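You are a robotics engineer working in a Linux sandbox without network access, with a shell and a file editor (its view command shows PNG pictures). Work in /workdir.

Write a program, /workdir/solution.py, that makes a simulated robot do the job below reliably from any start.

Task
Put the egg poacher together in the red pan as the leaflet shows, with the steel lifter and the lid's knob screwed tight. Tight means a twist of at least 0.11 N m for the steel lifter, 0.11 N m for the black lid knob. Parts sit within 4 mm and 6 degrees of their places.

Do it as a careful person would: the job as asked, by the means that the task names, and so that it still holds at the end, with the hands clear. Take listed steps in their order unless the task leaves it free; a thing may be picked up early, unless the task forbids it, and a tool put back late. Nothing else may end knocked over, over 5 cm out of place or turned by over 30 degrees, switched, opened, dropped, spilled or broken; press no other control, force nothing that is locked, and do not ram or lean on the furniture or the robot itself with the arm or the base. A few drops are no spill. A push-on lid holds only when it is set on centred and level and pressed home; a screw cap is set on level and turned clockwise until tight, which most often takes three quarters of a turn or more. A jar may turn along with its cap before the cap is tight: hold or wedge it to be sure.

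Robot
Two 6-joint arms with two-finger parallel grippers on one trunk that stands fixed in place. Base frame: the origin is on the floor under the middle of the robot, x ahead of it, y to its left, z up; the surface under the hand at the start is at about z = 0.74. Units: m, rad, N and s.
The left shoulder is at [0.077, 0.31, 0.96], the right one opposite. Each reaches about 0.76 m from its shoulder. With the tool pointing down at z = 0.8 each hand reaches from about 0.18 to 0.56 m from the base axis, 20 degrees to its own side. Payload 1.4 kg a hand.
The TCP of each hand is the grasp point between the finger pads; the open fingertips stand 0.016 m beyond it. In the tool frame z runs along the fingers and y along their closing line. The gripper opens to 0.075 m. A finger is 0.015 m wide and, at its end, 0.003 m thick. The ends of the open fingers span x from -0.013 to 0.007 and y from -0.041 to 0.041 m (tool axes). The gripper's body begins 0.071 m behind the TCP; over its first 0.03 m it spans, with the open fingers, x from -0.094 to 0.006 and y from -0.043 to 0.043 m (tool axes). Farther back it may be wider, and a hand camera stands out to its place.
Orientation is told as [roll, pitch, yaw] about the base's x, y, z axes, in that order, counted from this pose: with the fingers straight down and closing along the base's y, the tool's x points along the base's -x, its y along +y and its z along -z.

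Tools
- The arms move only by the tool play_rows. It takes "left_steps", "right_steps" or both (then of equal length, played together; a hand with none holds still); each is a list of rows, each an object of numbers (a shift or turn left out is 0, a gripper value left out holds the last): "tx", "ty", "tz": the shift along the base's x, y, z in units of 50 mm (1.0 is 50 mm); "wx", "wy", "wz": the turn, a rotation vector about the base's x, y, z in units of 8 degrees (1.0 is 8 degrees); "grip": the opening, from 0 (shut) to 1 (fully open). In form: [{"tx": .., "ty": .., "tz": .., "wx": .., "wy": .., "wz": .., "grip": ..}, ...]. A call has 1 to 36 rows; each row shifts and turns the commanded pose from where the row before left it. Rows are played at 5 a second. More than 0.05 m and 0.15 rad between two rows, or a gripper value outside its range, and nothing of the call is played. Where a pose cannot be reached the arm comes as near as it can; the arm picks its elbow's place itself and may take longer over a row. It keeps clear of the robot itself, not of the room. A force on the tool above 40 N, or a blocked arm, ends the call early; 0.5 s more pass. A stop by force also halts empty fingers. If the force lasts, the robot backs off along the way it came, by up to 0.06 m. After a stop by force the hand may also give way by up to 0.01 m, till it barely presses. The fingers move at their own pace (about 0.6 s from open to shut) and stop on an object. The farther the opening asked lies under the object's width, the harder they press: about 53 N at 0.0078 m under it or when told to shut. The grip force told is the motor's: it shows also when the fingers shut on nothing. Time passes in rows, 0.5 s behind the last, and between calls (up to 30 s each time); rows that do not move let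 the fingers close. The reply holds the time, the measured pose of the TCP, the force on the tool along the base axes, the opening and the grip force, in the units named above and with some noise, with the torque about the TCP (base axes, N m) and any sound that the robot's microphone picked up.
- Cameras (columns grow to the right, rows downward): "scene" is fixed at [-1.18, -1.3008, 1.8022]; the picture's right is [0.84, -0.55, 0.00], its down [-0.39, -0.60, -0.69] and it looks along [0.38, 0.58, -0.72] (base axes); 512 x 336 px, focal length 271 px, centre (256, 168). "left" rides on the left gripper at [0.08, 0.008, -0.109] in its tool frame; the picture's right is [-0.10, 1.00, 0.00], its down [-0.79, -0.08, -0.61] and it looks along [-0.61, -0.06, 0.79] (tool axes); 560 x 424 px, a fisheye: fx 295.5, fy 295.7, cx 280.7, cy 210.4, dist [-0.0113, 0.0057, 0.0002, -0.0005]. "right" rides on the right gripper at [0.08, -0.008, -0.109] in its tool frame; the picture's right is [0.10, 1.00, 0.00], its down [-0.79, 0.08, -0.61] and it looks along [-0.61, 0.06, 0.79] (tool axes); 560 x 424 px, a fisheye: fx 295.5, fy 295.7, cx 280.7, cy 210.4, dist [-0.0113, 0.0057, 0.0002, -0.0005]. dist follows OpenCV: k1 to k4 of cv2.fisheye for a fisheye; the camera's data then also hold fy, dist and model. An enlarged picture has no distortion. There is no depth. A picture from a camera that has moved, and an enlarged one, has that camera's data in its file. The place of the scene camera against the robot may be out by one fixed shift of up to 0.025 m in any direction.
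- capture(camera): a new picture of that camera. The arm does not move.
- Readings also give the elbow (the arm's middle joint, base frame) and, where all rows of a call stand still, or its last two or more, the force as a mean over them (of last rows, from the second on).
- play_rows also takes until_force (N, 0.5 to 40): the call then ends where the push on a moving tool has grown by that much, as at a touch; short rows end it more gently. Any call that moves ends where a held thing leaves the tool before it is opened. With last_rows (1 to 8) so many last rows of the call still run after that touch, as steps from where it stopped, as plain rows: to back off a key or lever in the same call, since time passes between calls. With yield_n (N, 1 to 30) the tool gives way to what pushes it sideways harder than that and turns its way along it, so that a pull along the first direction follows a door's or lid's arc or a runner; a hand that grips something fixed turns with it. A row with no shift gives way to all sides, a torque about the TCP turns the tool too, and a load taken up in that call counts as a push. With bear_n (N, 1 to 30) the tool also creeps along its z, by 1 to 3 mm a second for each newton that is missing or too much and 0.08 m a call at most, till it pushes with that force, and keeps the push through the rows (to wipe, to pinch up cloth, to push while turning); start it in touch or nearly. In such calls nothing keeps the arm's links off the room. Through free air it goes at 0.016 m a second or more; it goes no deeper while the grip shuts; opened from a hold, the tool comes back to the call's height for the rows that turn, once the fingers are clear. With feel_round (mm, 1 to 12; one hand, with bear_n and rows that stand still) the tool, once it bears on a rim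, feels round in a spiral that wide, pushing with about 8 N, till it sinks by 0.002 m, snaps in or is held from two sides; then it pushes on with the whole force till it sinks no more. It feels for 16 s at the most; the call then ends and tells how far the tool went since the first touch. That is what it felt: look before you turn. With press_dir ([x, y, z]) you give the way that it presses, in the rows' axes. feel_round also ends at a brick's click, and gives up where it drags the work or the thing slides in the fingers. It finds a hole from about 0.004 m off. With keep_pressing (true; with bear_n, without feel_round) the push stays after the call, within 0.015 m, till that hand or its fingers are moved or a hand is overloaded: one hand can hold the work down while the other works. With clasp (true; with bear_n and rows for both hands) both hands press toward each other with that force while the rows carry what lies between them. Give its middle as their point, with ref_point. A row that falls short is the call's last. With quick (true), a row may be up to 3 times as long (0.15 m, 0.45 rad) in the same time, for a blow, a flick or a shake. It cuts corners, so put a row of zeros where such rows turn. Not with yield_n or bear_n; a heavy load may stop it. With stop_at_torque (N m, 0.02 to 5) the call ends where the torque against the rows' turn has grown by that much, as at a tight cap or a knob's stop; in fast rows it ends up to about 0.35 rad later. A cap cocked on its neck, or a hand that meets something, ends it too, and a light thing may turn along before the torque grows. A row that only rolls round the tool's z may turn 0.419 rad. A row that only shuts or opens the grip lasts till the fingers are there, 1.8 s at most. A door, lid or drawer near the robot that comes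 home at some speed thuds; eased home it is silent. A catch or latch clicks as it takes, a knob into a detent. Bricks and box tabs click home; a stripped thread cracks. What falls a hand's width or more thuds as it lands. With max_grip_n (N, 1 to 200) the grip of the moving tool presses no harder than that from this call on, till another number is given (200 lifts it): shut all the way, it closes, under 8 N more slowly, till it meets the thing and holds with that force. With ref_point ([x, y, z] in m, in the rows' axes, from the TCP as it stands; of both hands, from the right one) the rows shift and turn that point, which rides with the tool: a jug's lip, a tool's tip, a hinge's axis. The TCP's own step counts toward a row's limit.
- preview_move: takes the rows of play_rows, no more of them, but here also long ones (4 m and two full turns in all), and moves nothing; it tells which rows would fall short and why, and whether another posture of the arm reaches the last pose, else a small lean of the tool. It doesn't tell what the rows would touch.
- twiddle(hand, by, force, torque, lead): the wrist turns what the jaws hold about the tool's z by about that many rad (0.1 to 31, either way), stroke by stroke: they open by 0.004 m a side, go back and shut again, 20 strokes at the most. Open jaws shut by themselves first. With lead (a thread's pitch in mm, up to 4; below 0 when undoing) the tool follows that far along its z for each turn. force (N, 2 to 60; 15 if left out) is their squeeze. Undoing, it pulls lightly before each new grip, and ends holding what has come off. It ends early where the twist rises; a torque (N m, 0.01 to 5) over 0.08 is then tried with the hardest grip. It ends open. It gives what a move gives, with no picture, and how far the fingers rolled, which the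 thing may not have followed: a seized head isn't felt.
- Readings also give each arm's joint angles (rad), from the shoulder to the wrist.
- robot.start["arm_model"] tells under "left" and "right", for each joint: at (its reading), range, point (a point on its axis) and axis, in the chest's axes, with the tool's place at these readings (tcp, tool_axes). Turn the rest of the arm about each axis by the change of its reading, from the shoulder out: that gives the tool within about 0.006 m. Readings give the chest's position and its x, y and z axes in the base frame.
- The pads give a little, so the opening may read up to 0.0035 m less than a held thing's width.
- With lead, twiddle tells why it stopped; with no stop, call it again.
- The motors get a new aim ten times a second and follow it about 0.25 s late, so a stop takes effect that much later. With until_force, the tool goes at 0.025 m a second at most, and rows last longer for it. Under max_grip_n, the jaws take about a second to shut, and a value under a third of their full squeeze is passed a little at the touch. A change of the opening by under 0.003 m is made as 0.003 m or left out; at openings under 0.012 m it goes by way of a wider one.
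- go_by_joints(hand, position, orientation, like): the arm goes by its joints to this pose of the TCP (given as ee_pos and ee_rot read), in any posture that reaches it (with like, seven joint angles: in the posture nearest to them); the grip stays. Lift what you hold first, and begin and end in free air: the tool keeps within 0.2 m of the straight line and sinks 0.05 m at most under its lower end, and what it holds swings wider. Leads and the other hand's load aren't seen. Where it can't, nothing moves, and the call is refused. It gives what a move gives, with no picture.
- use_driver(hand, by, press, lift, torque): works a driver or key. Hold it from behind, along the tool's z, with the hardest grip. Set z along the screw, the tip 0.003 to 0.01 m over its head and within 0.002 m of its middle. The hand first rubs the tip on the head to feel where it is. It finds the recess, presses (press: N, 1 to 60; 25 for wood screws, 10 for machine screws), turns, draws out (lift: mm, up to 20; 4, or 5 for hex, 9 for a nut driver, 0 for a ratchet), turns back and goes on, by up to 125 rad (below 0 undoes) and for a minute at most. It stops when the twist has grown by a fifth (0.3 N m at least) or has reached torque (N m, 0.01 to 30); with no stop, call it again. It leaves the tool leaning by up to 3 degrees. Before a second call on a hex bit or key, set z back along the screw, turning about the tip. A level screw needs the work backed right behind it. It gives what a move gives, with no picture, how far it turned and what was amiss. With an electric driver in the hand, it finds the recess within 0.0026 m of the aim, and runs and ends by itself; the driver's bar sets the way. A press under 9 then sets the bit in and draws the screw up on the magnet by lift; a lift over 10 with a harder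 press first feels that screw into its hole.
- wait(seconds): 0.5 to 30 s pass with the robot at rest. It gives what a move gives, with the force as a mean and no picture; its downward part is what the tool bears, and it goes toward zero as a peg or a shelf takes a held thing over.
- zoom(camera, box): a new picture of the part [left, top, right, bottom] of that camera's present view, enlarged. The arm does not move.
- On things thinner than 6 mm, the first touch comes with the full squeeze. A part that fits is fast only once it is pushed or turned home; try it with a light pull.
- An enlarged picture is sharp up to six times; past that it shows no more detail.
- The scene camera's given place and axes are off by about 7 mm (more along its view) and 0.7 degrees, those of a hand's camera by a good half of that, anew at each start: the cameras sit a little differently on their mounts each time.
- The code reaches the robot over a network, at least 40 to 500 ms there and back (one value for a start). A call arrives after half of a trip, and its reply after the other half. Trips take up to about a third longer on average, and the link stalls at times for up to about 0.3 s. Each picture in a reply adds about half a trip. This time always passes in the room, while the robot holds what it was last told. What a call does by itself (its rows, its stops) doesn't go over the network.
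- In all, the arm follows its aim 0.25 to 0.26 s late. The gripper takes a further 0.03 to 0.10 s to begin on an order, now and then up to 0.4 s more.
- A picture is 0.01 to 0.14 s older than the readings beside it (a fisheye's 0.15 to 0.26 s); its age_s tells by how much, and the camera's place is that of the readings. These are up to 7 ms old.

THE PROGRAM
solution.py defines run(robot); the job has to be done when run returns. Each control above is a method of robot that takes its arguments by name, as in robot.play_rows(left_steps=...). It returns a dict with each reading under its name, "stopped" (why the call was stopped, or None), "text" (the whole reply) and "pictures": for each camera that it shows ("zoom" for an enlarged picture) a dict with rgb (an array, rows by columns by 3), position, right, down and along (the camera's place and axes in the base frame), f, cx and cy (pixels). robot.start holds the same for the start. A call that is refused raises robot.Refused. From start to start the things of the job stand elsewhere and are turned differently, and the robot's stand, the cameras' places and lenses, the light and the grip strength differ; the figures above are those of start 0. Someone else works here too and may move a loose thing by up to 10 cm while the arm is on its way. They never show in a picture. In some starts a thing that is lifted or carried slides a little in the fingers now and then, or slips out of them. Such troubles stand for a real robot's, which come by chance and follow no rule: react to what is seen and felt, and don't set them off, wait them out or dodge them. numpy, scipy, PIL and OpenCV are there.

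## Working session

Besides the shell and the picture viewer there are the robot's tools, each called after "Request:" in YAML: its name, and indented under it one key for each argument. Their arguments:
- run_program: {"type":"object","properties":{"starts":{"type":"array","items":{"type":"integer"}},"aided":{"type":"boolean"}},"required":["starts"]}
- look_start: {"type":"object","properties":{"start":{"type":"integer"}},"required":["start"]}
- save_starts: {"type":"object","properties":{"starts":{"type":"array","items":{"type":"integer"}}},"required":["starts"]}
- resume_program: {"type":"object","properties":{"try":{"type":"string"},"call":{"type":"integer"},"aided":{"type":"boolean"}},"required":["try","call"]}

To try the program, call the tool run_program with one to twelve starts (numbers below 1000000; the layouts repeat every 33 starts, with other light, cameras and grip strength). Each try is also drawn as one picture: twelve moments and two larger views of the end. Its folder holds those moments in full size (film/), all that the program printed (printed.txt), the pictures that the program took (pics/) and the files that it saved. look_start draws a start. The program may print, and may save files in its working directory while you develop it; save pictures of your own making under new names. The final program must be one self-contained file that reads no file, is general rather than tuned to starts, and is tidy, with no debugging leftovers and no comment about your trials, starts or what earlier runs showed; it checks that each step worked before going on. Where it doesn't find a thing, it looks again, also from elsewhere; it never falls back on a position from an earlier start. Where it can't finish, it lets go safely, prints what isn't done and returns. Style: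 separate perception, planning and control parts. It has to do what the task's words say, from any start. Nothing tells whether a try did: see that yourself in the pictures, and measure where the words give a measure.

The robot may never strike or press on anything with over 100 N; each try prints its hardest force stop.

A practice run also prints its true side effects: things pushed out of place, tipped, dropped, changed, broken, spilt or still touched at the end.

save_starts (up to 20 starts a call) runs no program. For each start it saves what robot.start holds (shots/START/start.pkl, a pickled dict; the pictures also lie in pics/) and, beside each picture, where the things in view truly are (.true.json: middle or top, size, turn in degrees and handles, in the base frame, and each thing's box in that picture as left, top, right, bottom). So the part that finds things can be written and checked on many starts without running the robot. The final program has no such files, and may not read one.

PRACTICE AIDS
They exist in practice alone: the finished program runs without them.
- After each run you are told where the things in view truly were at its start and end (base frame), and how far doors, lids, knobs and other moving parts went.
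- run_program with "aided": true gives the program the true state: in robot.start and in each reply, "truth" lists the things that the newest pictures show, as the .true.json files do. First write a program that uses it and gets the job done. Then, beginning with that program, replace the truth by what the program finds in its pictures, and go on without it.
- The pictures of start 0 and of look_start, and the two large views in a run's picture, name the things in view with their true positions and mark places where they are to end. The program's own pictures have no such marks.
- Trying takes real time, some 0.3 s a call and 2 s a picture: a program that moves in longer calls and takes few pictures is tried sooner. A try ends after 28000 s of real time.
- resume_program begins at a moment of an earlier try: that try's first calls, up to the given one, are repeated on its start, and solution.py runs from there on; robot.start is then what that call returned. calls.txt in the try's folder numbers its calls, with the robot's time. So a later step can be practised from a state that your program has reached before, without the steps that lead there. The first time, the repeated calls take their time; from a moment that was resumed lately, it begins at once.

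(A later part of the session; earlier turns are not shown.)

```bash
cd /workdir; cat src/h_job.py
```

```text
# ======================================================================================
# The job
# ======================================================================================

# Poses of the left hand, mirrored for the right: the pads' place, and yaw and pitch in degrees.
PARKED = (0.28, 0.44, 0.99, 10, 10)
VIEWPOINTS = ((0.36, 0.5, 0.97, 20, 10), (0.555, 0.42, 0.91, 15, 30), (0.525, 0.1, 0.91, -25, 25),
              (0.36, 0.1, 0.97, -100, 10), (0.36, 0.1, 0.97, -30, 10), (0.36, 0.1, 0.97, 40, 10),
              (0.35, 0.2, 0.91, 70, 25), (0.35, 0.2, 0.91, 70, -20), (0.355, 0.2, 0.89, 0, 30),
              (0.25, 0.28, 0.99, 0, -5))
DESCENT = np.array([HOVER, 14 * MM, 1 * MM])  # the heights at which the hand rests on its way to a grasp
PRESS = 10  # N, keeps the plate or the lid from turning along with its screw
TWIST = 0.18  # N m, well above the 0.11 N m that count as tight
MISHAPS_ALLOWED = 10  # in a row
ATTEMPTS_ALLOWED = 60  # at all steps together


def mirrored(side, x, y, z, yaw, pitch):
    sign = 1 if side == "left" else -1
    return tool_pose((x, sign * y, z), sign * yaw * DEG, pitch * DEG)


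@dataclass
class Load:
    hand: Hand
    grip: Grip
    thing: Thing
    held: np.ndarray  # the thing's pose in the tool frame

    @property
    def pose(self):
        return self.hand.pose @ self.held


class Job:
    def __init__(self, robot):
        self.hands = {side: Hand(robot, side) for side in SIDES}
        self.world, self.load, self.active = World(), None, None
        self.random, self.mishaps, self.slid = np.random.default_rng(0), 0, np.zeros(3)
        self.calibrated, self.squared, self.cups_checked, self.tight = False, False, False, set()

    @property
    def models(self):
        return {side: hand.model for side, hand in self.hands.items()}

    def carried(self, hand):
        return [self.load.thing] if self.load and self.load.hand is hand else []

    # ---- Moving and looking ----------------------------------------------------------

    def travel(self, hand, pose, opening=None):
        """Takes a hand to a pose over everything; the other hand makes room first."""
        if self.active not in (None, hand):
            self.park()
        self.active, carried = hand, self.carried(hand)
        points = [finger_points(hand.opening), finger_points(FULL_OPENING), body_points(FULL_OPENING)]
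        points += [transform(self.load.held, thing.shape.sparse) for thing in carried]
        path = route(hand.model, self.world.heights(*carried), hand.q, pose, np.vstack(points))
        hand.follow(path, pace=0.025 if carried else 0.04, opening=opening, rest=2)
        for thing in carried:
            thing.pose = self.load.pose

    def park(self):
        if self.active:
            self.travel(self.active, mirrored(self.active.side, *PARKED))
            self.active = None

    def survey(self):
        """Pictures of the table from all round by the hands that are free; after a mishap, from elsewhere."""
        views = []
        for side, hand in reversed(self.hands.items()):
            if not self.carried(hand):
                for viewpoint in VIEWPOINTS:
                    change = self.random.uniform((0, -0.03, 0, -20, 0), (0.02, 0.03, 0.02, 20, 5))
                    self.travel(hand, mirrored(side, *viewpoint + change * (self.mishaps > 0)), FULL_OPENING)
                    views.append(hand.capture())
                balance(views[-len(VIEWPOINTS):])
        self.park()
        return views

    def get_bearings(self):
        """Calibrates both arms and finds everything on the table."""
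        views = self.survey()
        models, misfit = calibrate(views, self.models)
        if misfit > 2 * MM:
            raise Mishap("the pictures don't agree well enough to calibrate the cameras")
        for side, hand in self.hands.items():
            hand.model = models[side]
        self.world = World()
        self.world.map_all(views)
        if self.mishaps < 2 and any(t.pose is None or t.candidates for t in (self.world.leaflet, *self.world.boards)):
            raise Mishap("the leaflet or a board isn't clearly seen")
        self.calibrated = True
        self.inspect_candidates()

    def look_round(self):
        """Finds anew where the loose things lie."""
        self.world.update(self.survey(), *[self.load.thing] if self.load else [])
        self.inspect_candidates()

    def look_at(self, thing):
        """Takes a free hand to where its camera shows a thing well, and returns that hand."""
        lenses = {side: hand.lens for side, hand in self.hands.items() if not self.carried(hand)}
        side, tool = plan_view(self.world, thing, self.models, lenses, self.random)
        self.travel(self.hands[side], tool, FULL_OPENING)
        return self.hands[side]

    def inspect_candidates(self):
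        """Takes a closer look at the things that a survey left in doubt."""
        for thing in self.world.loose():
            while thing.candidates:
                self.world.move(thing, thing.candidates.pop(0))
                if self.world.refind(thing, self.zoom_on(self.look_at(thing), thing, 25 * MM)) > SEEN_WELL + 0.03:
                    thing.candidates = []
                else:
                    self.world.lose(thing, thing.former)

    @staticmethod
    def zoom_on(hand, thing, margin):
        return hand.zoom_on(thing.centre, thing.shape.radius + margin)

    def measure(self, hand, thing, spread=AT_REST, view=None):
        """The thing's pose in an enlarged picture."""
        pose, score = self.world.measure(thing, view or self.zoom_on(hand, thing, 10 * MM), spread)
        if score < SEEN_WELL:
            raise Mishap(f"the {thing.shape.name} isn't where it was expected")
        return pose

    def check_surroundings(self, hand, *but):
        """Makes sure that nothing near the hand has been moved."""
        for thing in self.world.doubted(hand.capture(), *but):
            self.world.move(thing, self.measure(hand, thing))

    # ---- Picking up and setting down -------------------------------------------------

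    def planner(self, thing, goals):
        """A planner that, the more has gone wrong, is the more inclined to try other ways."""
        return Planner(self.world, thing, goals, self.models, self.random, np.clip(2.0 * self.mishaps - 2, 0, 8))

    def pick_up(self, planner):
        """Looks at a part from above the planned grasp, plans anew for how it is seen to lie, and takes it."""
        hand, thing = None, planner.thing
        for look in range(4):
            cost, side, grip, grasp = planner.grasp()
            if not np.isfinite(cost):
                raise Mishap(f"there is no way to take the {thing.shape.name}")
            hand, looked = self.hands[side], hand
            if hand is looked or look == 3:
                break
            self.travel(hand, raised(thing.pose @ grasp, 0.1), FULL_OPENING)
            self.check_surroundings(hand, thing)
            if self.world.refind(thing, self.zoom_on(hand, thing, 20 * MM)) < SEEN_WELL:
                raise Mishap(f"the {thing.shape.name} isn't where it was seen")
        self.take_hold(hand, thing, grip, grasp)
        self.load = Load(hand, grip, thing, inverse(hand.pose) @ thing.pose)
        hand.bear(thing.shape.weight)
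        hand.glide(backed_off(thing.pose @ grasp, HOVER), rest=2)
        self.measure_load()

    def take_hold(self, hand, thing, grip, grasp):
        """Shuts the fingers on a part, after a last look from just above it."""
        self.travel(hand, backed_off(thing.pose @ grasp, HOVER), grip.opening)
        self.world.move(thing, self.measure(hand, thing))
        hand.approach([backed_off(thing.pose @ grasp, distance) for distance in DESCENT])
        hand.squeeze(grip.force)
        if not grip.holds(hand.opening):
            raise Mishap(f"the fingers missed the {thing.shape.name}")

    def measure_load(self):
        """Finds how the part sits between the fingers."""
        hand, thing = self.load.hand, self.load.thing
        if not self.load.grip.holds(hand.opening):
            raise Mishap(f"the {thing.shape.name} has slipped")
        thing.pose = self.load.pose
        thing.pose = self.measure(hand, thing, HELD)
        self.load.held = inverse(hand.pose) @ thing.pose

    def aim(self, place, tool):
        """The tool pose near a planned one that brings the part, as it is held now, to a place."""
        hand, thing = self.load.hand, self.load.thing
        self.measure_load()
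        if place.base:
            self.world.move(place.base, self.measure(hand, place.base))
        return spun_like(thing.shape, place.release, tool @ self.load.held) @ inverse(self.load.held)

    def carry_over(self, planner, aside):
        """Carries the load over the best place for it; returns that and the tool pose there.

        If the load has slid in the fingers on the way, the plan is made anew.
        """
        hand, thing = self.load.hand, self.load.thing
        for _ in range(4):
            place, planned = planner.placing(hand.side, self.load.grip, self.load.held, aside)
            self.travel(hand, raised(planned, place.hover + 10 * MM))
            self.check_surroundings(hand, thing)
            tool = self.aim(place, planned)
            change = difference(tool, planned)
            if length(change[:3]) < 15 * MM and length(change[3:]) < 7 * DEG:
                return place, tool
        raise Mishap(f"the {thing.shape.name} keeps sliding in the fingers")

    def set_down(self, planner, aside=False):
        """Sets the load down at the best place and returns that; what doesn't go in there is put aside."""
        hand, thing = self.load.hand, self.load.thing
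        for offset in np.array([(0, 0), (0, 0), (1, 0), (-1, 0), (0, 1), (0, -1)]) * 1.3 * MM:
            place, tool = self.carry_over(planner, aside)
            if place.base:
                hand.approach([raised(tool, place.hover)], within=0.35 * MM)
                tool = self.aim(place, tool)
            target = shift(spin(Z, heading(tool[:3, 0]))[:3, :2] @ offset) @ tool
            if hand.approach(raised(target, np.linspace(place.hover, 2 * MM, 3)), within=0.35 * MM):
                if place.fall or abs(hand.touch_down(target)) < (2.5 if place.base else 8) * MM:
                    self.release(spun_like(thing.shape, place.pose, self.load.pose))
                    return place
            hand.bear(thing.shape.weight)
            hand.withdraw(raised(tool, place.hover + 10 * MM))
            if not place.base:
                raise Mishap(f"something is in the way of the {thing.shape.name}")
        return self.set_down(planner, aside=True)

    def release(self, pose):
        """Opens the hand and takes it up from the part, which is left at a pose."""
        load, self.load = self.load, None
        load.thing.pose = pose
        load.hand.open_to(load.grip.opening)
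        load.hand.glide(backed_off(load.hand.pose, HOVER), rest=2)

    def let_go(self):
        """Sets the load down by touch alone: on free ground if there is some in reach, or else right below."""
        hand, thing = self.load.hand, self.load.thing
        with contextlib.suppress(Mishap):
            _, tool = self.planner(thing, []).placing(hand.side, self.load.grip, self.load.held)
            self.travel(hand, raised(tool, HOVER))
        gap = Relief(self.world.heights(thing)).clearance(self.load.pose[None], thing.shape.sparse, 0)[0]
        with contextlib.suppress(Mishap):
            hand.touch_down(raised(hand.pose, -gap))
        self.release(self.load.pose)

    def misfit(self, hand, thing, place):
        """The step from a place on a base to where the part is seen."""
        view = self.zoom_on(hand, place.base, 0)
        self.world.move(place.base, self.measure(hand, place.base, view=view))
        thing.pose = self.measure(hand, thing, view=view if thing.shape.large else None)
        return difference(thing.pose, spun_like(thing.shape, place.pose, thing.pose))

    def sits(self, hand, thing, place):
        """Whether a part is seen to sit in its place; if so, it is noted as put in."""
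        miss = self.misfit(hand, thing, place)
        sunk = np.clip(miss[2], -place.thread, 0)
        if length(miss[:3] - sunk * Z) > (4.5 if thing.shape is LID else 3.2) * MM or length(miss[3:]) > 3.8 * DEG:
            return False
        self.world.mount(thing, raised(place.pose, sunk))
        return True

    def make_room(self, planner):
        """Puts a neighbour aside or slides the pan away, if a part can't be taken up otherwise; True if it did."""
        world, thing = self.world, planner.thing
        covered = overhung(thing, world.pan.pose)
        cost = np.inf if covered else planner.grasp()[0]
        if cost < (np.inf if self.mishaps < 2 else GRAZE):
            return False
        worthwhile = cost - GRAZE / 2
        for other in [] if covered else world.loose(thing, world.pan):
            if other.pose is not None and planner.grasp(world.heights(thing, other))[0] < worthwhile:
                places = [p for p in stopovers(world, other, self.random) if apart(p.pose, thing.pose) > 0.15]
                aside = self.planner(other, places[:30])
                self.pick_up(aside)
                self.set_down(aside)
                return True
        handles = [part for part in (world.lid, world.lifter, world.plate) if part in world.assembly]
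        return bool(handles) and self.slide_pan(planner, handles[0], worthwhile)

    def slide_pan(self, planner, handle, worthwhile):
        """Slides the pan a little, by a part that is in it, away from a loose part; False if that is no use."""
        world = self.world
        cost, side, grasp, step = plan_slide(planner, handle, self.slid)
        if cost >= worthwhile:
            return False
        hand, grip = self.hands[side], GRIPS[handle.shape][0]
        self.take_hold(hand, handle, grip, grasp)
        start = hand.pose
        self.slid += step
        hand.drag(shift(step) @ start)
        world.move(handle, shift(place_of(hand.pose) - place_of(start)) @ handle.pose)
        hand.open_to(grip.opening)
        hand.glide(backed_off(hand.pose, HOVER), rest=2)
        world.move(handle, self.measure(hand, handle))
        world.assembly.pop(world.lid, None)  # it has to be seen to sit well again
        self.look_round()
        return True

    def put_in(self, planner):
        """Brings a part to one of its goals, if need be by stopovers, and checks that it sits there."""
        thing = planner.thing
        nearest = min(planner.goals, key=lambda place: apart(place.pose, thing.pose))
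        if self.load and self.load.thing is not thing:
            self.let_go()
        if not self.load:
            there = apart(nearest.pose, thing.pose) < 8 * MM and self.sits(self.look_at(thing), thing, nearest)
            if there or self.make_room(planner):
                return
        for _ in range(7):
            if not self.load:
                self.pick_up(planner)
            hand, place = self.load.hand, self.set_down(planner)
            if place in planner.goals and self.sits(hand, thing, place):
                return
        raise Mishap(f"the {thing.shape.name} doesn't come to sit in its place")

    # ---- Screwing --------------------------------------------------------------------

    def hover_over(self, screw, base):
        """Takes the hand that can best turn a screw over it; returns the hand and its stroke round the screw."""
        side, stroke = plan_strokes(self.world, screw, self.models)
        hand, above = self.hands[side], raised(stroke[len(stroke) // 2], HOVER)
        self.travel(hand, shift(place_of(screw.pose)) @ above, GRIPS[screw.shape][0].opening)
        self.world.move(base, self.measure(hand, base))
        self.follow_screw(hand, screw)
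        return hand, stroke

    def follow_screw(self, hand, screw):
        """Notes how far a screw has sunk, and how it has shifted with all that it stands on."""
        pose = self.measure(hand, screw)
        self.world.mount(screw, raised(screw.pose, pose[2, 3] - screw.pose[2, 3]))
        self.world.move(screw, pose)

    @staticmethod
    def grip_head(hand, screw, path):
        """Turns the open fingers round a screw's head along a path of grasps, and shuts them on it."""
        tools = shift(place_of(screw.pose)) @ path
        if hand.pose[2, 3] > tools[0, 2, 3] + HOVER / 2:
            hand.approach(raised(tools[0], DESCENT))
        if len(tools) > 1:
            hand.follow(np.r_[[hand.q], hand.model.joints(tools)])
            hand.settle(tools[-1], within=0.8 * MM)
        hand.squeeze(200)
        if not GRIPS[screw.shape][0].holds(hand.opening):
            raise Mishap(f"the fingers missed the {screw.shape.name}")

    def tighten(self, screw):
        """Turns a screw in, stroke by stroke, till a fresh grip can't turn it any farther."""
        seat, = seats(self.world, screw)
        hand, stroke = self.hover_over(screw, seat.base)
        reached = len(stroke) // 2
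        for count in range(1, int(9 * 2 * np.pi / STROKE_STEP / len(stroke)) + 2):
            self.grip_head(hand, screw, stroke[reached::-1])
            start = hand.pose
            hand.bear(-PRESS)
            free = hand.follow(hand.model.joints(shift(place_of(screw.pose)) @ stroke), rest=2, stop_at_torque=TWIST)
            turned = np.pi / 2 - wrap(yaw_of(hand.pose) - yaw_of(start) + np.pi / 2)
            hand.bear(0.0)
            hand.open_to(GRIPS[screw.shape][0].opening)
            reached = int(np.clip(round(turned / STROKE_STEP), 0, len(stroke) - 1))
            if not free and turned < 20 * DEG:
                break
            if count % 3 == 0:
                self.follow_screw(hand, screw)
        else:
            raise Mishap(f"the {screw.shape.name} doesn't come tight")
        hand.glide(raised(hand.pose, HOVER), rest=2)
        if self.misfit(hand, screw, seat)[2] + seat.thread > 2 * MM:
            raise Mishap(f"the {screw.shape.name} sticks before it is home")
        self.world.mount(screw, raised(seat.pose, -seat.thread))
        self.tight.add(screw)

    def square_plate(self):
        """Turns the plate back by its tight lifter, as far as it has turned in the pan.

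        Returns the hand that has last looked at the pan, and the pan's pose as that saw it.
        """
        world = self.world
        for _ in range(5):
            hand = self.look_at(world.pan)
            view = self.zoom_on(hand, world.pan, 5 * MM)
            pan = self.measure(hand, world.pan, view=view)
            world.move(world.pan, pan)
            world.move(world.plate, self.measure(hand, world.plate, view=view))
            skew = wrap(yaw_of(world.plate.pose) - yaw_of(pan), PLATE.period)
            if abs(skew) < (2.5 if self.squared else 1.5) * DEG:
                self.squared = True
                return hand, pan
            hand, stroke = self.hover_over(world.lifter, world.plate)
            half, axis = len(stroke) // 2, shift(place_of(world.lifter.pose))
            self.grip_head(hand, world.lifter, stroke[half:half + 1])
            turn = spin(Z, np.clip(-skew, -half * STROKE_STEP, half * STROKE_STEP))
            hand.approach([axis @ turn @ inverse(axis) @ hand.pose], within=1 * MM)
            hand.open_to(GRIPS[LIFTER][0].opening)
            hand.glide(raised(hand.pose, HOVER))
            world.move(world.plate, world.plate.pose @ turn)
        raise Mishap("the cup plate doesn't turn into its place")

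    # ---- The steps -------------------------------------------------------------------

    def require(self, *things):
        for thing in things:
            if thing.pose is None:
                raise Mishap(f"the {thing.shape.name} isn't to be seen")

    def fit_part(self, thing):
        self.require(thing)
        self.put_in(self.planner(thing, seats(self.world, thing)))

    def fit_cup(self):
        """Puts in a cup that lies in the way on the pan, or else the one that is easiest to bring to a free hole."""
        world = self.world
        cups = [cup for cup in world.cups if cup not in world.assembly]
        cups = [self.load.thing] if self.load and self.load.thing in cups else cups
        self.require(*cups)
        in_the_way = [cup for cup in cups if length((cup.centre - world.pan.centre)[:2]) < 0.1]
        goals = seats(world, cups[0]) if in_the_way else awkward_first(world, cups[0], self.models)
        self.put_in(min((self.planner(cup, goals) for cup in in_the_way or cups), key=lambda p: p.grasp()[0]))

    def check_cups(self):
        """Looks over the plate and all cups before the lid covers them; a cup that is off has to go in again."""
        world = self.world
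        hand, pan = self.square_plate()
        seen = {}
        for cup in world.cups:
            del world.assembly[cup]
            place = min(seats(world, cup), key=lambda seat: apart(seat.pose, cup.pose))
            seen[cup] = self.measure(hand, cup)
            miss = difference(seen[cup], place.pose)
            if length(miss[:3]) > 3.5 * MM or length(miss[3:]) > 4.5 * DEG:
                cup.pose = seen[cup]
                return
            world.mount(cup, place.pose)
        world.move(world.pan, pan)
        for cup, pose in seen.items():
            world.mount(cup, pose)
        self.cups_checked = True

    def to_do(self):
        """The steps that are still to be taken, in the leaflet's order: each one's name and method."""
        world, fitted, call = self.world, self.world.assembly, functools.partial
        steps = [(self.calibrated, "find the parts", self.get_bearings),
                 (world.plate in fitted, "put the cup plate into the pan", call(self.fit_part, world.plate)),
                 (world.lifter in fitted, "set the steel lifter on its stud", call(self.fit_part, world.lifter)),
                 (world.lifter in self.tight, "screw the steel lifter tight", call(self.tighten, world.lifter)),
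                 (self.squared, "square the cup plate in the pan", self.square_plate),
                 *[(cup in fitted, "put a cup in", self.fit_cup) for cup in world.cups],
                 (self.cups_checked, "check the cups", self.check_cups),
                 (world.lid in fitted, "put the lid on", call(self.fit_part, world.lid)),
                 (world.knob in fitted, "set the knob on its stud", call(self.fit_part, world.knob)),
                 (world.knob in self.tight, "screw the knob tight", call(self.tighten, world.knob))]
        return [(name, method) for done, name, method in steps if not done]

    def get_clear(self, keep_load):
        """Takes the hands away from whatever they were at; a part that has left the fingers counts as lost."""
        hand = self.load.hand if self.load else self.active
        if hand:
            hand.step([], rest=2)
            if self.load and not self.load.grip.holds(hand.opening):
                self.world.lose(self.load.thing, self.load.pose)
                self.load = None
            if not self.load:
                hand.bear(0.0)
                hand.open_to(hand.opening + 14 * MM * (hand.reading("grip_force") > 3))
            if hand is self.active:
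                hand.glide(backed_off(hand.pose, 0.05))
        if self.load and not keep_load:
            self.let_go()
        self.park()

    def recover(self):
        """After a mishap: gets the hands clear and looks over the table anew."""
        world = self.world
        self.get_clear(keep_load=self.mishaps < 2)
        if self.calibrated:
            for screw in (world.lifter, world.knob):
                if screw in world.assembly and screw.pose is not None:
                    if screw.pose[2, 3] > seats(world, screw)[0].pose[2, 3] - 1.5 * MM:
                        del world.assembly[screw]  # its thread hasn't taken, so it may have come off
            self.look_round()

    def take_step(self):
        """Takes the next step; unless it has been looked for several times in vain, nothing may be missing."""
        if self.mishaps:
            self.recover()
        if self.calibrated:
            self.require(*self.world.loose() if self.mishaps < 3 else [self.world.pan])
        self.to_do()[0][1]()

    def work(self):
        for _ in range(ATTEMPTS_ALLOWED):
            if not self.to_do() or self.mishaps > MISHAPS_ALLOWED:
                return
            try:
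                self.take_step()
                self.mishaps = 0
            except (Mishap, ValueError, cv2.error) as mishap:  # the latter two come of a useless picture
                print(f"Mishap: {mishap}.")
                self.mishaps += 1


def run(robot):
    job = Job(robot)
    try:
        job.work()
    finally:
        with contextlib.suppress(Mishap):
            job.get_clear(keep_load=False)
        left = [name for name, _ in job.to_do()]
        print(f"Not done: {'; '.join(left)}." if left else "The egg poacher is put together.")
```

```bash
cd /workdir; cat src/f_plan.py
```

```text
# ======================================================================================
# Planning
# ======================================================================================

def finger_points(opening):
    """Points on the lower part of both fingers, in the tool frame."""
    points = []
    for z in np.r_[16:-9:-4, -9:-41:-7.7]:
        near, far, thick = (np.interp(-z, -FINGER[:, 0], FINGER[:, k]) for k in (1, 2, 3))
        across = np.linspace(near, far, 5 if z > -10 else 8)
        points.append(lattice(across, np.outer((1, -1), opening / 2 / MM + np.array([0, thick])).ravel(), (z,)))
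    return np.vstack(points) * MM


def body_points(opening):
    """Points on the rest of the hand: the fingers' heels, the body, the camera and the wrist."""
    wide = max(45, opening / 2 / MM + 25)
    blocks = (((-46, -wide, -54), (8, wide, -42)), ((-94, -wide, -100), (9, wide, -54)),
              ((-94, -68, -170), (9, 68, -100)), ((10, -20, -135), (90, 20, -102)), ((90, -20, -135), (102, 20, -116)), ((-90, -45, -215), (2, 45, -170)))
    return np.vstack([Block(low, high, 20).surface(22 * MM) for low, high in blocks])


class Relief:
    """How high things stand over each cell of the map."""

    def __init__(self, heights):
        self.heights, self._widened = heights.astype(np.float32), {}

    def clearance(self, poses, points, margin):
        """For each pose, how far its points stay above everything that lies within a margin of them."""
        if margin not in self._widened:
            size = 1 + 2 * round(margin / MAP_STEP)
            disc = cv2.getStructuringElement(cv2.MORPH_ELLIPSE, (size + 2, size + 2))[1:-1, 1:-1]
            self._widened[margin] = cv2.dilate(self.heights, disc.copy())
        gaps, points = [np.zeros(0)], np.float32(np.c_[points, np.ones(len(points))].T)
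        cells = np.float32((poses[:, :2] - MAP[0, 0, :2, None] * np.eye(4)[3]) / MAP_STEP)
        for k in range(0, len(poses), 500):
            rows, columns, z = (np.float32(part[k:k + 500]) @ points for part in (cells[:, 0], cells[:, 1], poses[:, 2]))
            below = cv2.remap(self._widened[margin], columns, rows, cv2.INTER_NEAREST, borderMode=cv2.BORDER_REPLICATE)
            gaps.append((z - below).min(-1))
        return np.concatenate(gaps)


def strain(q):
    """A cost for joint angles that are awkward for the arm."""
    return 25 * (np.clip(q[:, 2], 1.2, 2.4) - q[:, 2]) ** 2 + q[:, 4] ** 2 + 0.3 * q[:, 5] ** 2


def route(model, heights, start, goal, points):
    """Joint angles that take the tool from the angles start to the pose goal, as low as is safe for its points."""
    relief, end = Relief(np.maximum(heights, TABLE_Z + 0.05)), model.nearest_joints(goal, 0.75)
    line = model.tool(np.linspace(start, end, 30))
    for altitude in np.arange(TABLE_Z, 1.12, 0.01):
        across = model.nearest_joints(raised(line, np.maximum(altitude - line[:, 2, 3], 0)), 0.75)
        if relief.clearance(model.tool(across), points, 20 * MM).min() > 15 * MM:
            return np.r_[np.linspace(start, across[0], 8), across, np.linspace(across[-1], end, 8)]
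    raise Mishap("there is no free way for the hand")


def plan_view(world, thing, models, lenses, random):
    """The side and the tool pose from which a hand's camera has a good view of the whole of a thing."""
    points, relief, options = transform(thing.pose, 1.1 * thing.shape.sparse[::5]), Relief(world.heights()), []
    yaw, pitch, distance, row = lattice(np.arange(-120, 121, 15) * DEG, np.arange(-20, 51, 10) * DEG,
                                        (0.2, 0.25, 0.3, 0.35), (-0.4, -0.25, -0.1)).T
    for side, lens in lenses.items():
        model, turns = models[side], tool_pose(0 * Z, yaw, pitch)
        cameras = turns @ model.mount
        sight = np.einsum("nij,nj->ni", cameras[:, :3, :3], unit(Z + np.outer(row, Y)))
        tools = shift(thing.centre - sight * distance[:, None] - place_of(cameras)) @ turns
        q, shown = model.joints(tools), lens.sees(transform(lens.tool @ inverse(tools), points)).mean(1)
        cost = 15 * np.sqrt(1 - shown) + 8 * distance + 6 * (np.arccos(-sight[:, 2]) - 20 * DEG) ** 2 + strain(q) \
            + 0.4 * random.random(len(q))
        hand = np.r_[finger_points(FULL_OPENING), body_points(FULL_OPENING)]
        cost[(leeway(q) < 0.1) | (q[:, 2] < 0.8) | (tools[:, 0, 3] < 0.22)
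             | (relief.clearance(tools, hand, 20 * MM) < 30 * MM)] = np.inf
        options.append((cost.min(), side, tools[cost.argmin()]))
    cost, side, tool = min(options, key=lambda option: option[0])
    if not np.isfinite(cost):
        raise Mishap(f"no camera gets near the {thing.shape.name}")
    return side, tool


# ---- Grasps --------------------------------------------------------------------------

def tips_at(r, z):
    """The pads' place, for each pitch, that keeps the fingertips at a height."""
    return lambda pitch: np.outer(z + 5 * np.cos(pitch) + 7.4 * abs(np.sin(pitch)), Z) + r * X


def pads_at(z):
    return lambda pitch: np.outer(np.full(len(pitch), z), Z)


class Grip:
    """A way to hold a part, given in mm and degrees, with its tool poses in the part's frame.

    The poses have a row for each pitch and a column for each turn about the part's axis.
    A roll of 90 closes the fingers along that axis.
    """

    def __init__(self, pads, width, opening, force, pitches, turns=range(0, 360, 15), roll=0, cost=0.0):
        self.width, self.opening, self.force, self.cost = width * MM, opening * MM, force, cost
        pitches, turns = np.array(pitches)[:, None] * DEG, np.array(turns) * DEG
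        self.poses = shift(pads(pitches)[:, None] * MM) @ spin(Z, turns) @ spin(X, roll * DEG) @ tool_pose(0 * Z, 0, pitches)
        self.fingers, self.body = finger_points(self.opening), body_points(self.opening)

    def holds(self, opening):
        return abs(opening - self.width) < 2.5 * MM + 0.12 * self.width


ANY_PITCH, FROM_ABOVE, FROM_BELOW = range(-180, 180, 5), range(-30, 51, 5), np.r_[-180:-115:5, 120:180:5]
GRIPS = {
    PLATE: [Grip(tips_at(0, 4.1), 4.5, 22, 200, FROM_ABOVE)],
    LID: [Grip(tips_at(0, 31), 4.5, 22, 200, FROM_ABOVE)],
    LIFTER: [Grip(pads_at(25), 22.5, 38, 40, ANY_PITCH),
             Grip(pads_at(8), 16.5, 31, 40, FROM_BELOW, cost=2),
             Grip(pads_at(17), 32.5, 47, 30, [0], range(0, 360, 5), roll=90, cost=2)],
    KNOB: [Grip(pads_at(27), 38, 55, 40, ANY_PITCH),
           Grip(pads_at(8), 22, 35, 40, FROM_BELOW, cost=1),
           Grip(pads_at(17), 32.5, 53, 30, [0], range(0, 360, 5), roll=90, cost=4)],
    CUP: [Grip(tips_at(25.5, 32.5), 15, 27, 20, FROM_ABOVE, turns=(0, 180)),
          Grip(pads_at(28), 63, 75, 10, range(-180, 180, 5), range(0, 360, 10), cost=8),
          Grip(pads_at(12), 49, 75, 10, FROM_BELOW, cost=8)],
}
HOVER = 35 * MM
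STROKE_STEP = 5 * DEG


def backed_off(tools, distance):
    """The tool poses moved upward without a shift along the fingers' closing line."""
    closing = tools[..., :3, 1]
    return shift(distance * unit(Z - closing * closing[..., 2:])) @ tools


def upright_frame(shape, pose):
    """The pose, for a round part turned about its axis so that its y lies level."""
    axis = axis_of(pose)
    return pose if shape.period else shift(place_of(pose)) @ spin(Z, heading(axis)) @ spin(Y, tilt(pose))


class Rater:
    """Rates tool poses by how easily an arm reaches them and by how much room the hand has there."""

    def __init__(self, heights, models):
        beside_trunk = (abs(MAP[..., 1]) < 0.4) * np.select([MAP[..., 0] < 0.12, MAP[..., 0] < 0.15], [1.1, 0.86])
        self.relief, self.models = Relief(np.maximum(heights, beside_trunk)), models

    def rate(self, side, grip, tools, graze=np.inf):
        """The cost of each of an array of tool poses; infinite where it can't be used.

        graze is the cost of fingers that come so close to something that they may touch it.
        """
        costs = np.full(tools.shape[:-2], np.inf)
        index = np.argwhere((tools[..., 2, 2] < -np.cos(56 * DEG)) & (abs(tools[..., 2, 1]) < np.sin(32 * DEG)))
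        q = self.models[side].joints(tools[tuple(index.T)])
        reached = (leeway(q) > 0.1) & (q[:, 2] > 0.68)
        index, q = index[reached], q[reached]
        poses = tools[tuple(index.T)]
        cost = strain(q) + grip.cost + 4 * (1 + poses[:, 2, 2]) + 8 * poses[:, 2, 1] ** 2
        hover = backed_off(poses, HOVER)
        q = self.models[side].joints(hover)
        cost[(leeway(q) < 0.07) | (q[:, 2] < 0.55)] = np.inf
        for at, points, margin, gap, penalty in (
                (poses, grip.fingers, 2, 1, graze), (poses, grip.fingers, 0, -1, np.inf),
                (poses, grip.body, 12, 3, graze), (poses, grip.body, 6, 1, np.inf), (hover, grip.fingers, 4, 1, np.inf),
                (poses, grip.fingers, 4, 1, 3), (poses, grip.fingers, 8, 1, 1), (poses, grip.body, 20, 10, 1.5)):
            left = np.flatnonzero(np.isfinite(cost))
            cost[left[self.relief.clearance(at[left], points, margin * MM) < gap * MM]] += penalty
        costs[tuple(index.T)] = cost
        return costs


# ---- From where a part lies to where it belongs --------------------------------------

@dataclass(eq=False)
class Place:
    """Where a part can be set down: on a base, relative to that, or else on the table."""
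    local: np.ndarray
    hover: float = 15 * MM  # how far above it the part is still free of everything
    base: Thing = None
    cost: float = 0.0
    fall: float = 0.0  # how far above it the part is let go
    thread: float = 0.0  # how far down the part is screwed from there

    @property
    def pose(self):
        return self.local if self.base is None else levelled(self.base.pose) @ self.local

    @property
    def release(self):
        return raised(self.pose, self.fall)


HOP = 12  # the cost of picking a part up once more
GRAZE = 100  # the cost of a grasp at which the hand may touch something else
LENIENCE = np.r_[[0 * Z], circle(around(4)) + Z] * 1.2 * MM  # a part in the hand may go where it all but fits


def stopovers(world, thing, random):
    """Random places on free, flat ground, at which a part can be left to take it again otherwise."""
    shape, ground = thing.shape, world.ground()
    flat = (cv2.morphologyEx(ground, cv2.MORPH_GRADIENT, np.ones((3, 3))) < 3 * MM) & erode(world.table, 21)
    free = (world.heights(thing) - ground < 3 * MM) & ~world.cloth & ~world.rack
    flat, free, inside = (ndimage.distance_transform_edt(mask, MAP_STEP) for mask in (flat, free, world.table))
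    near = np.minimum(*(length((MAP - base)[..., :2]) for base in ARM_BASE.values())) < 0.55
    cells = np.argwhere((flat > 0.7 * shape.radius + 15 * MM) & (free > shape.radius + 15 * MM) & near)
    places = []
    for i, j in random.permutation(cells)[:{PLATE: 60, LID: 120}.get(shape, 300)]:
        lean = 0 if random.random() < 0.55 or len(shape.tilts) == 1 else shape.tilts[1]
        pose = shape.resting(MAP[i, j] + ground[i, j] * Z, spin(Z, random.uniform(0, 2 * np.pi)) @ spin(Y, lean))
        risk = 3 * (lean > 0) + 3 * np.exp((shape.radius - free[i, j]) / 0.033) + 8 * np.exp(-inside[i, j] / 0.06)
        places.append(Place(pose, cost=2 * apart(pose, thing.pose) + risk))
    return places


class Planner:
    """Chooses the grasps and stopovers that bring a part to one of its goals at the least cost."""

    def __init__(self, world, thing, goals, models, random, whim=0.0):
        self.world, self.thing, self.shape, self.goals = world, thing, thing.shape, goals
        self.random, self.whim = random.integers(1 << 30), whim
        self.rater = Rater(world.heights(thing), models)
        self.places = goals + stopovers(world, thing, random)
        self.releases = np.array([place.release for place in self.places])
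        self.ways = list(itertools.product(SIDES, GRIPS[thing.shape]))
        at = {way: self._pooled(self._place_costs(*way, way[1].poses)) for way in self.ways}
        self.rest = np.array([place.cost if place in goals else np.inf for place in self.places])
        for _ in range(5):
            self.onward = {way: (at[way] + self.rest[:, None, None]).min(0) for way in self.ways}
            from_there = np.min([(at[way] + self.onward[way]).min((1, 2)) for way in self.ways], 0)
            self.rest[len(goals):] = (HOP + from_there + [place.cost for place in self.places])[len(goals):]

    def _pooled(self, costs):
        """For a round part, the turn about its axis is free each time."""
        return costs if self.shape.period else costs.min(-1, keepdims=True)

    def _place_costs(self, side, grip, grasps):
        costs = self.rater.rate(side, grip, self.releases[:, None, None] @ grasps)
        if self.shape in (LIFTER, KNOB):
            pitch = np.arctan2(-grasps[..., 2, 0], -grasps[..., 2, 2])
            costs[:len(self.goals)] += np.where(abs(pitch - 13 * DEG) < 26 * DEG, 8 * (pitch - 20 * DEG) ** 2, np.inf)
        return costs

    def grasp(self, heights=None):
        """The best way to pick the part up: its cost, the side, the grip and the tool pose in the part's frame.

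        With heights, it is for surroundings that are changed so.
        """
        pose, rater = self.thing.pose, self.rater if heights is None else Rater(heights, self.rater.models)
        frame, options, random = upright_frame(self.shape, pose), [], np.random.default_rng(self.random)
        sunk = np.clip(-Relief(self.world.ground()).clearance(frame[None], self.shape.sparse, 0)[0], 0, 3 * MM)
        lying = self.shape in (LIFTER, KNOB) and np.sin(tilt(pose)) > 0.9
        changes = lattice((0, 10, -10, 20, -20), (0, 4.5, -4.5)) if lying else [(0, 0)]
        for (side, grip), (skew, offset) in itertools.product(self.ways, changes):
            pads = shift(place_of(frame @ grip.poses @ shift(PAD)))
            tools = pads @ spin(Z, skew * DEG) @ inverse(pads) @ frame @ grip.poses
            tools = shift(offset * MM * np.cross(Z, tools[..., :3, 1]) + sunk * Z) @ tools
            costs = rater.rate(side, grip, tools, GRAZE) + self.onward[side, grip] + (skew / 5) ** 2 + 3 * abs(offset)
            costs += self.whim * (random.random() + random.random(costs.shape[1]))
            best = np.unravel_index(costs.argmin(), costs.shape)
            options.append((costs[best], side, grip, inverse(pose) @ raised(tools[best], -sunk)))
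        return min(options, key=lambda option: option[0])

    def placing(self, side, grip, held, aside=False):
        """The best place for the part as it sits in the hand, or the best stopover, and the tool pose there."""
        grasps = spin(Z, around(1 if self.shape.period else 36)[None]) @ inverse(held)
        if not self.shape.period:
            grasps = spin(Z, -heading(inverse(held)[:3, 1]) + np.pi / 2) @ grasps
        costs = self._place_costs(side, grip, shift(LENIENCE)[:, None] @ grasps).min(1)
        costs += np.minimum(self.rest, 1000)[:, None]
        costs[:len(self.goals) * aside] = np.inf
        if not np.isfinite(costs.min(initial=np.inf)):
            raise Mishap(f"there is no place for the {self.shape.name} as it is held")
        place, turn = np.unravel_index(costs.argmin(), costs.shape)
        return self.places[place], self.releases[place] @ grasps[0, turn]


def plan_strokes(world, screw, models):
    """The side and the tool poses, in the screw's frame, of the best clockwise stroke on its head."""
    grip, rater, options = GRIPS[screw.shape][0], Rater(world.heights(screw), models), []
    pitches, turns = np.arange(0, 41, 5) * DEG, np.arange(0, 2 * np.pi - 1e-6, STROKE_STEP)
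    grasps = tool_pose(place_of(grip.poses[0, 0] @ shift(PAD)), turns, pitches[:, None])
    for side in SIDES:
        costs = rater.rate(side, grip, shift(place_of(screw.pose)) @ grasps)
        for count in range(7, 30, 2):
            worst = ndimage.maximum_filter1d(costs, count, mode="wrap") + 120 / count
            pitch, turn = np.unravel_index(worst.argmin(), worst.shape)
            options.append((worst[pitch, turn], side, grasps[pitch, (turn + count // 2 - np.arange(count)) % len(turns)]))
    cost, side, stroke = min(options, key=lambda option: option[0])
    if not np.isfinite(cost):
        raise Mishap(f"no hand can turn the {screw.shape.name}")
    return side, stroke


def overhung(thing, pan):
    """Whether a part lies so close under the rim or a handle of a pan that it can't be lifted straight up."""
    points = transform(pan, PAN.cloud[length(PAN.cloud[:, :2]) > 90 * MM])
    relief = Relief(piled(np.zeros(MAP.shape[:2]), points))
    return not thing.shape.large and relief.clearance(thing.pose[None], thing.shape.sparse, 4 * MM)[0] < -20 * MM


def plan_slide(planner, handle, slid):
    """How to slide the pan by a handle so that a part beside it can be taken: the cost, side, grasp and shift.

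    Together with the shift by which it has been slid so far, the pan stays near its place.
    It may push small parts along, but nothing else.
    """
    world, models, grip = planner.world, planner.rater.models, GRIPS[handle.shape][0]
    here, there = Rater(world.heights(handle), models), Rater(world.heights(planner.thing, *world.assembly), models)
    firm = Relief(world.heights(*world.assembly, *world.cups, world.lifter, world.knob))
    tools, options = handle.pose @ grip.poses, [(np.inf, None, None, None)]
    for step in 30 * MM * circle(heading(world.pan.centre - planner.thing.centre) + np.arange(-90, 91, 15) * DEG):
        pan = shift(step) @ world.pan.pose
        gaps = [relief.clearance(pan[None], PAN.sparse, 4 * MM)[0] for relief in (firm, there.relief)]
        if length(slid + step) < 32 * MM and gaps[0] > -4 * MM and not overhung(planner.thing, pan):
            after = planner.grasp(piled(there.relief.heights, transform(pan, PAN.cloud)))[0] + 30 * (gaps[1] < -4 * MM)
            for side in SIDES:
                costs = here.rate(side, grip, tools) + there.rate(side, grip, shift(step) @ tools) + after
                options.append((costs.min(), side, grip.poses.reshape(-1, 4, 4)[costs.argmin()], step))
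    return min(options, key=lambda option: option[0])


def seats(world, thing):
    """The places where a part belongs. The screwed parts stop short of them, where their threads begin."""
    if thing is world.plate:
        turns = yaw_of(world.pan.pose) + around(4) - yaw_of(thing.pose)
        return [Place(shift(LEDGE * Z) @ spin(Z, a), 36 * MM, world.pan, abs(wrap(turn))) for a, turn in zip(around(4), turns)]
    if thing is world.lifter:
        return [Place(shift((PLATE_TOP + 7 * MM) * Z), 13 * MM, world.plate, thread=7 * MM)]
    if thing is world.lid:
        return [Place(shift((RIM - LID_LIP) * Z), 18 * MM, world.pan)]
    if thing is world.knob:
        return [Place(shift((LID_TOP + 3 * MM) * Z), 17 * MM, world.lid, thread=3 * MM)]
    places = [Place(shift(hole + (PLATE_TOP - FLANGE) * Z) @ spin(Z, heading(hole)), 35 * MM - fall, world.plate, cost, fall)
              for hole in HOLES for cost, fall in ((0, 0), (4, 9 * MM))]
    taken = [cup.pose for cup in world.cups if cup in world.assembly and cup is not thing]
    return [place for place in places if all(apart(place.pose, pose) > 0.02 for pose in taken)]


def awkward_first(world, cup, models):
    """The holes that a cup held by its tab can hardly reach, if there are any: they need their neighbours empty."""
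    places, rater, grip = seats(world, cup), Rater(world.heights(cup), models), GRIPS[CUP][0]
    easy = [p for p in places if min(rater.rate(side, grip, p.release @ grip.poses).min() for side in SIDES) < 9]
    return [p for p in places if all(apart(p.pose, other.pose) > 0.02 for other in easy)] or places
```

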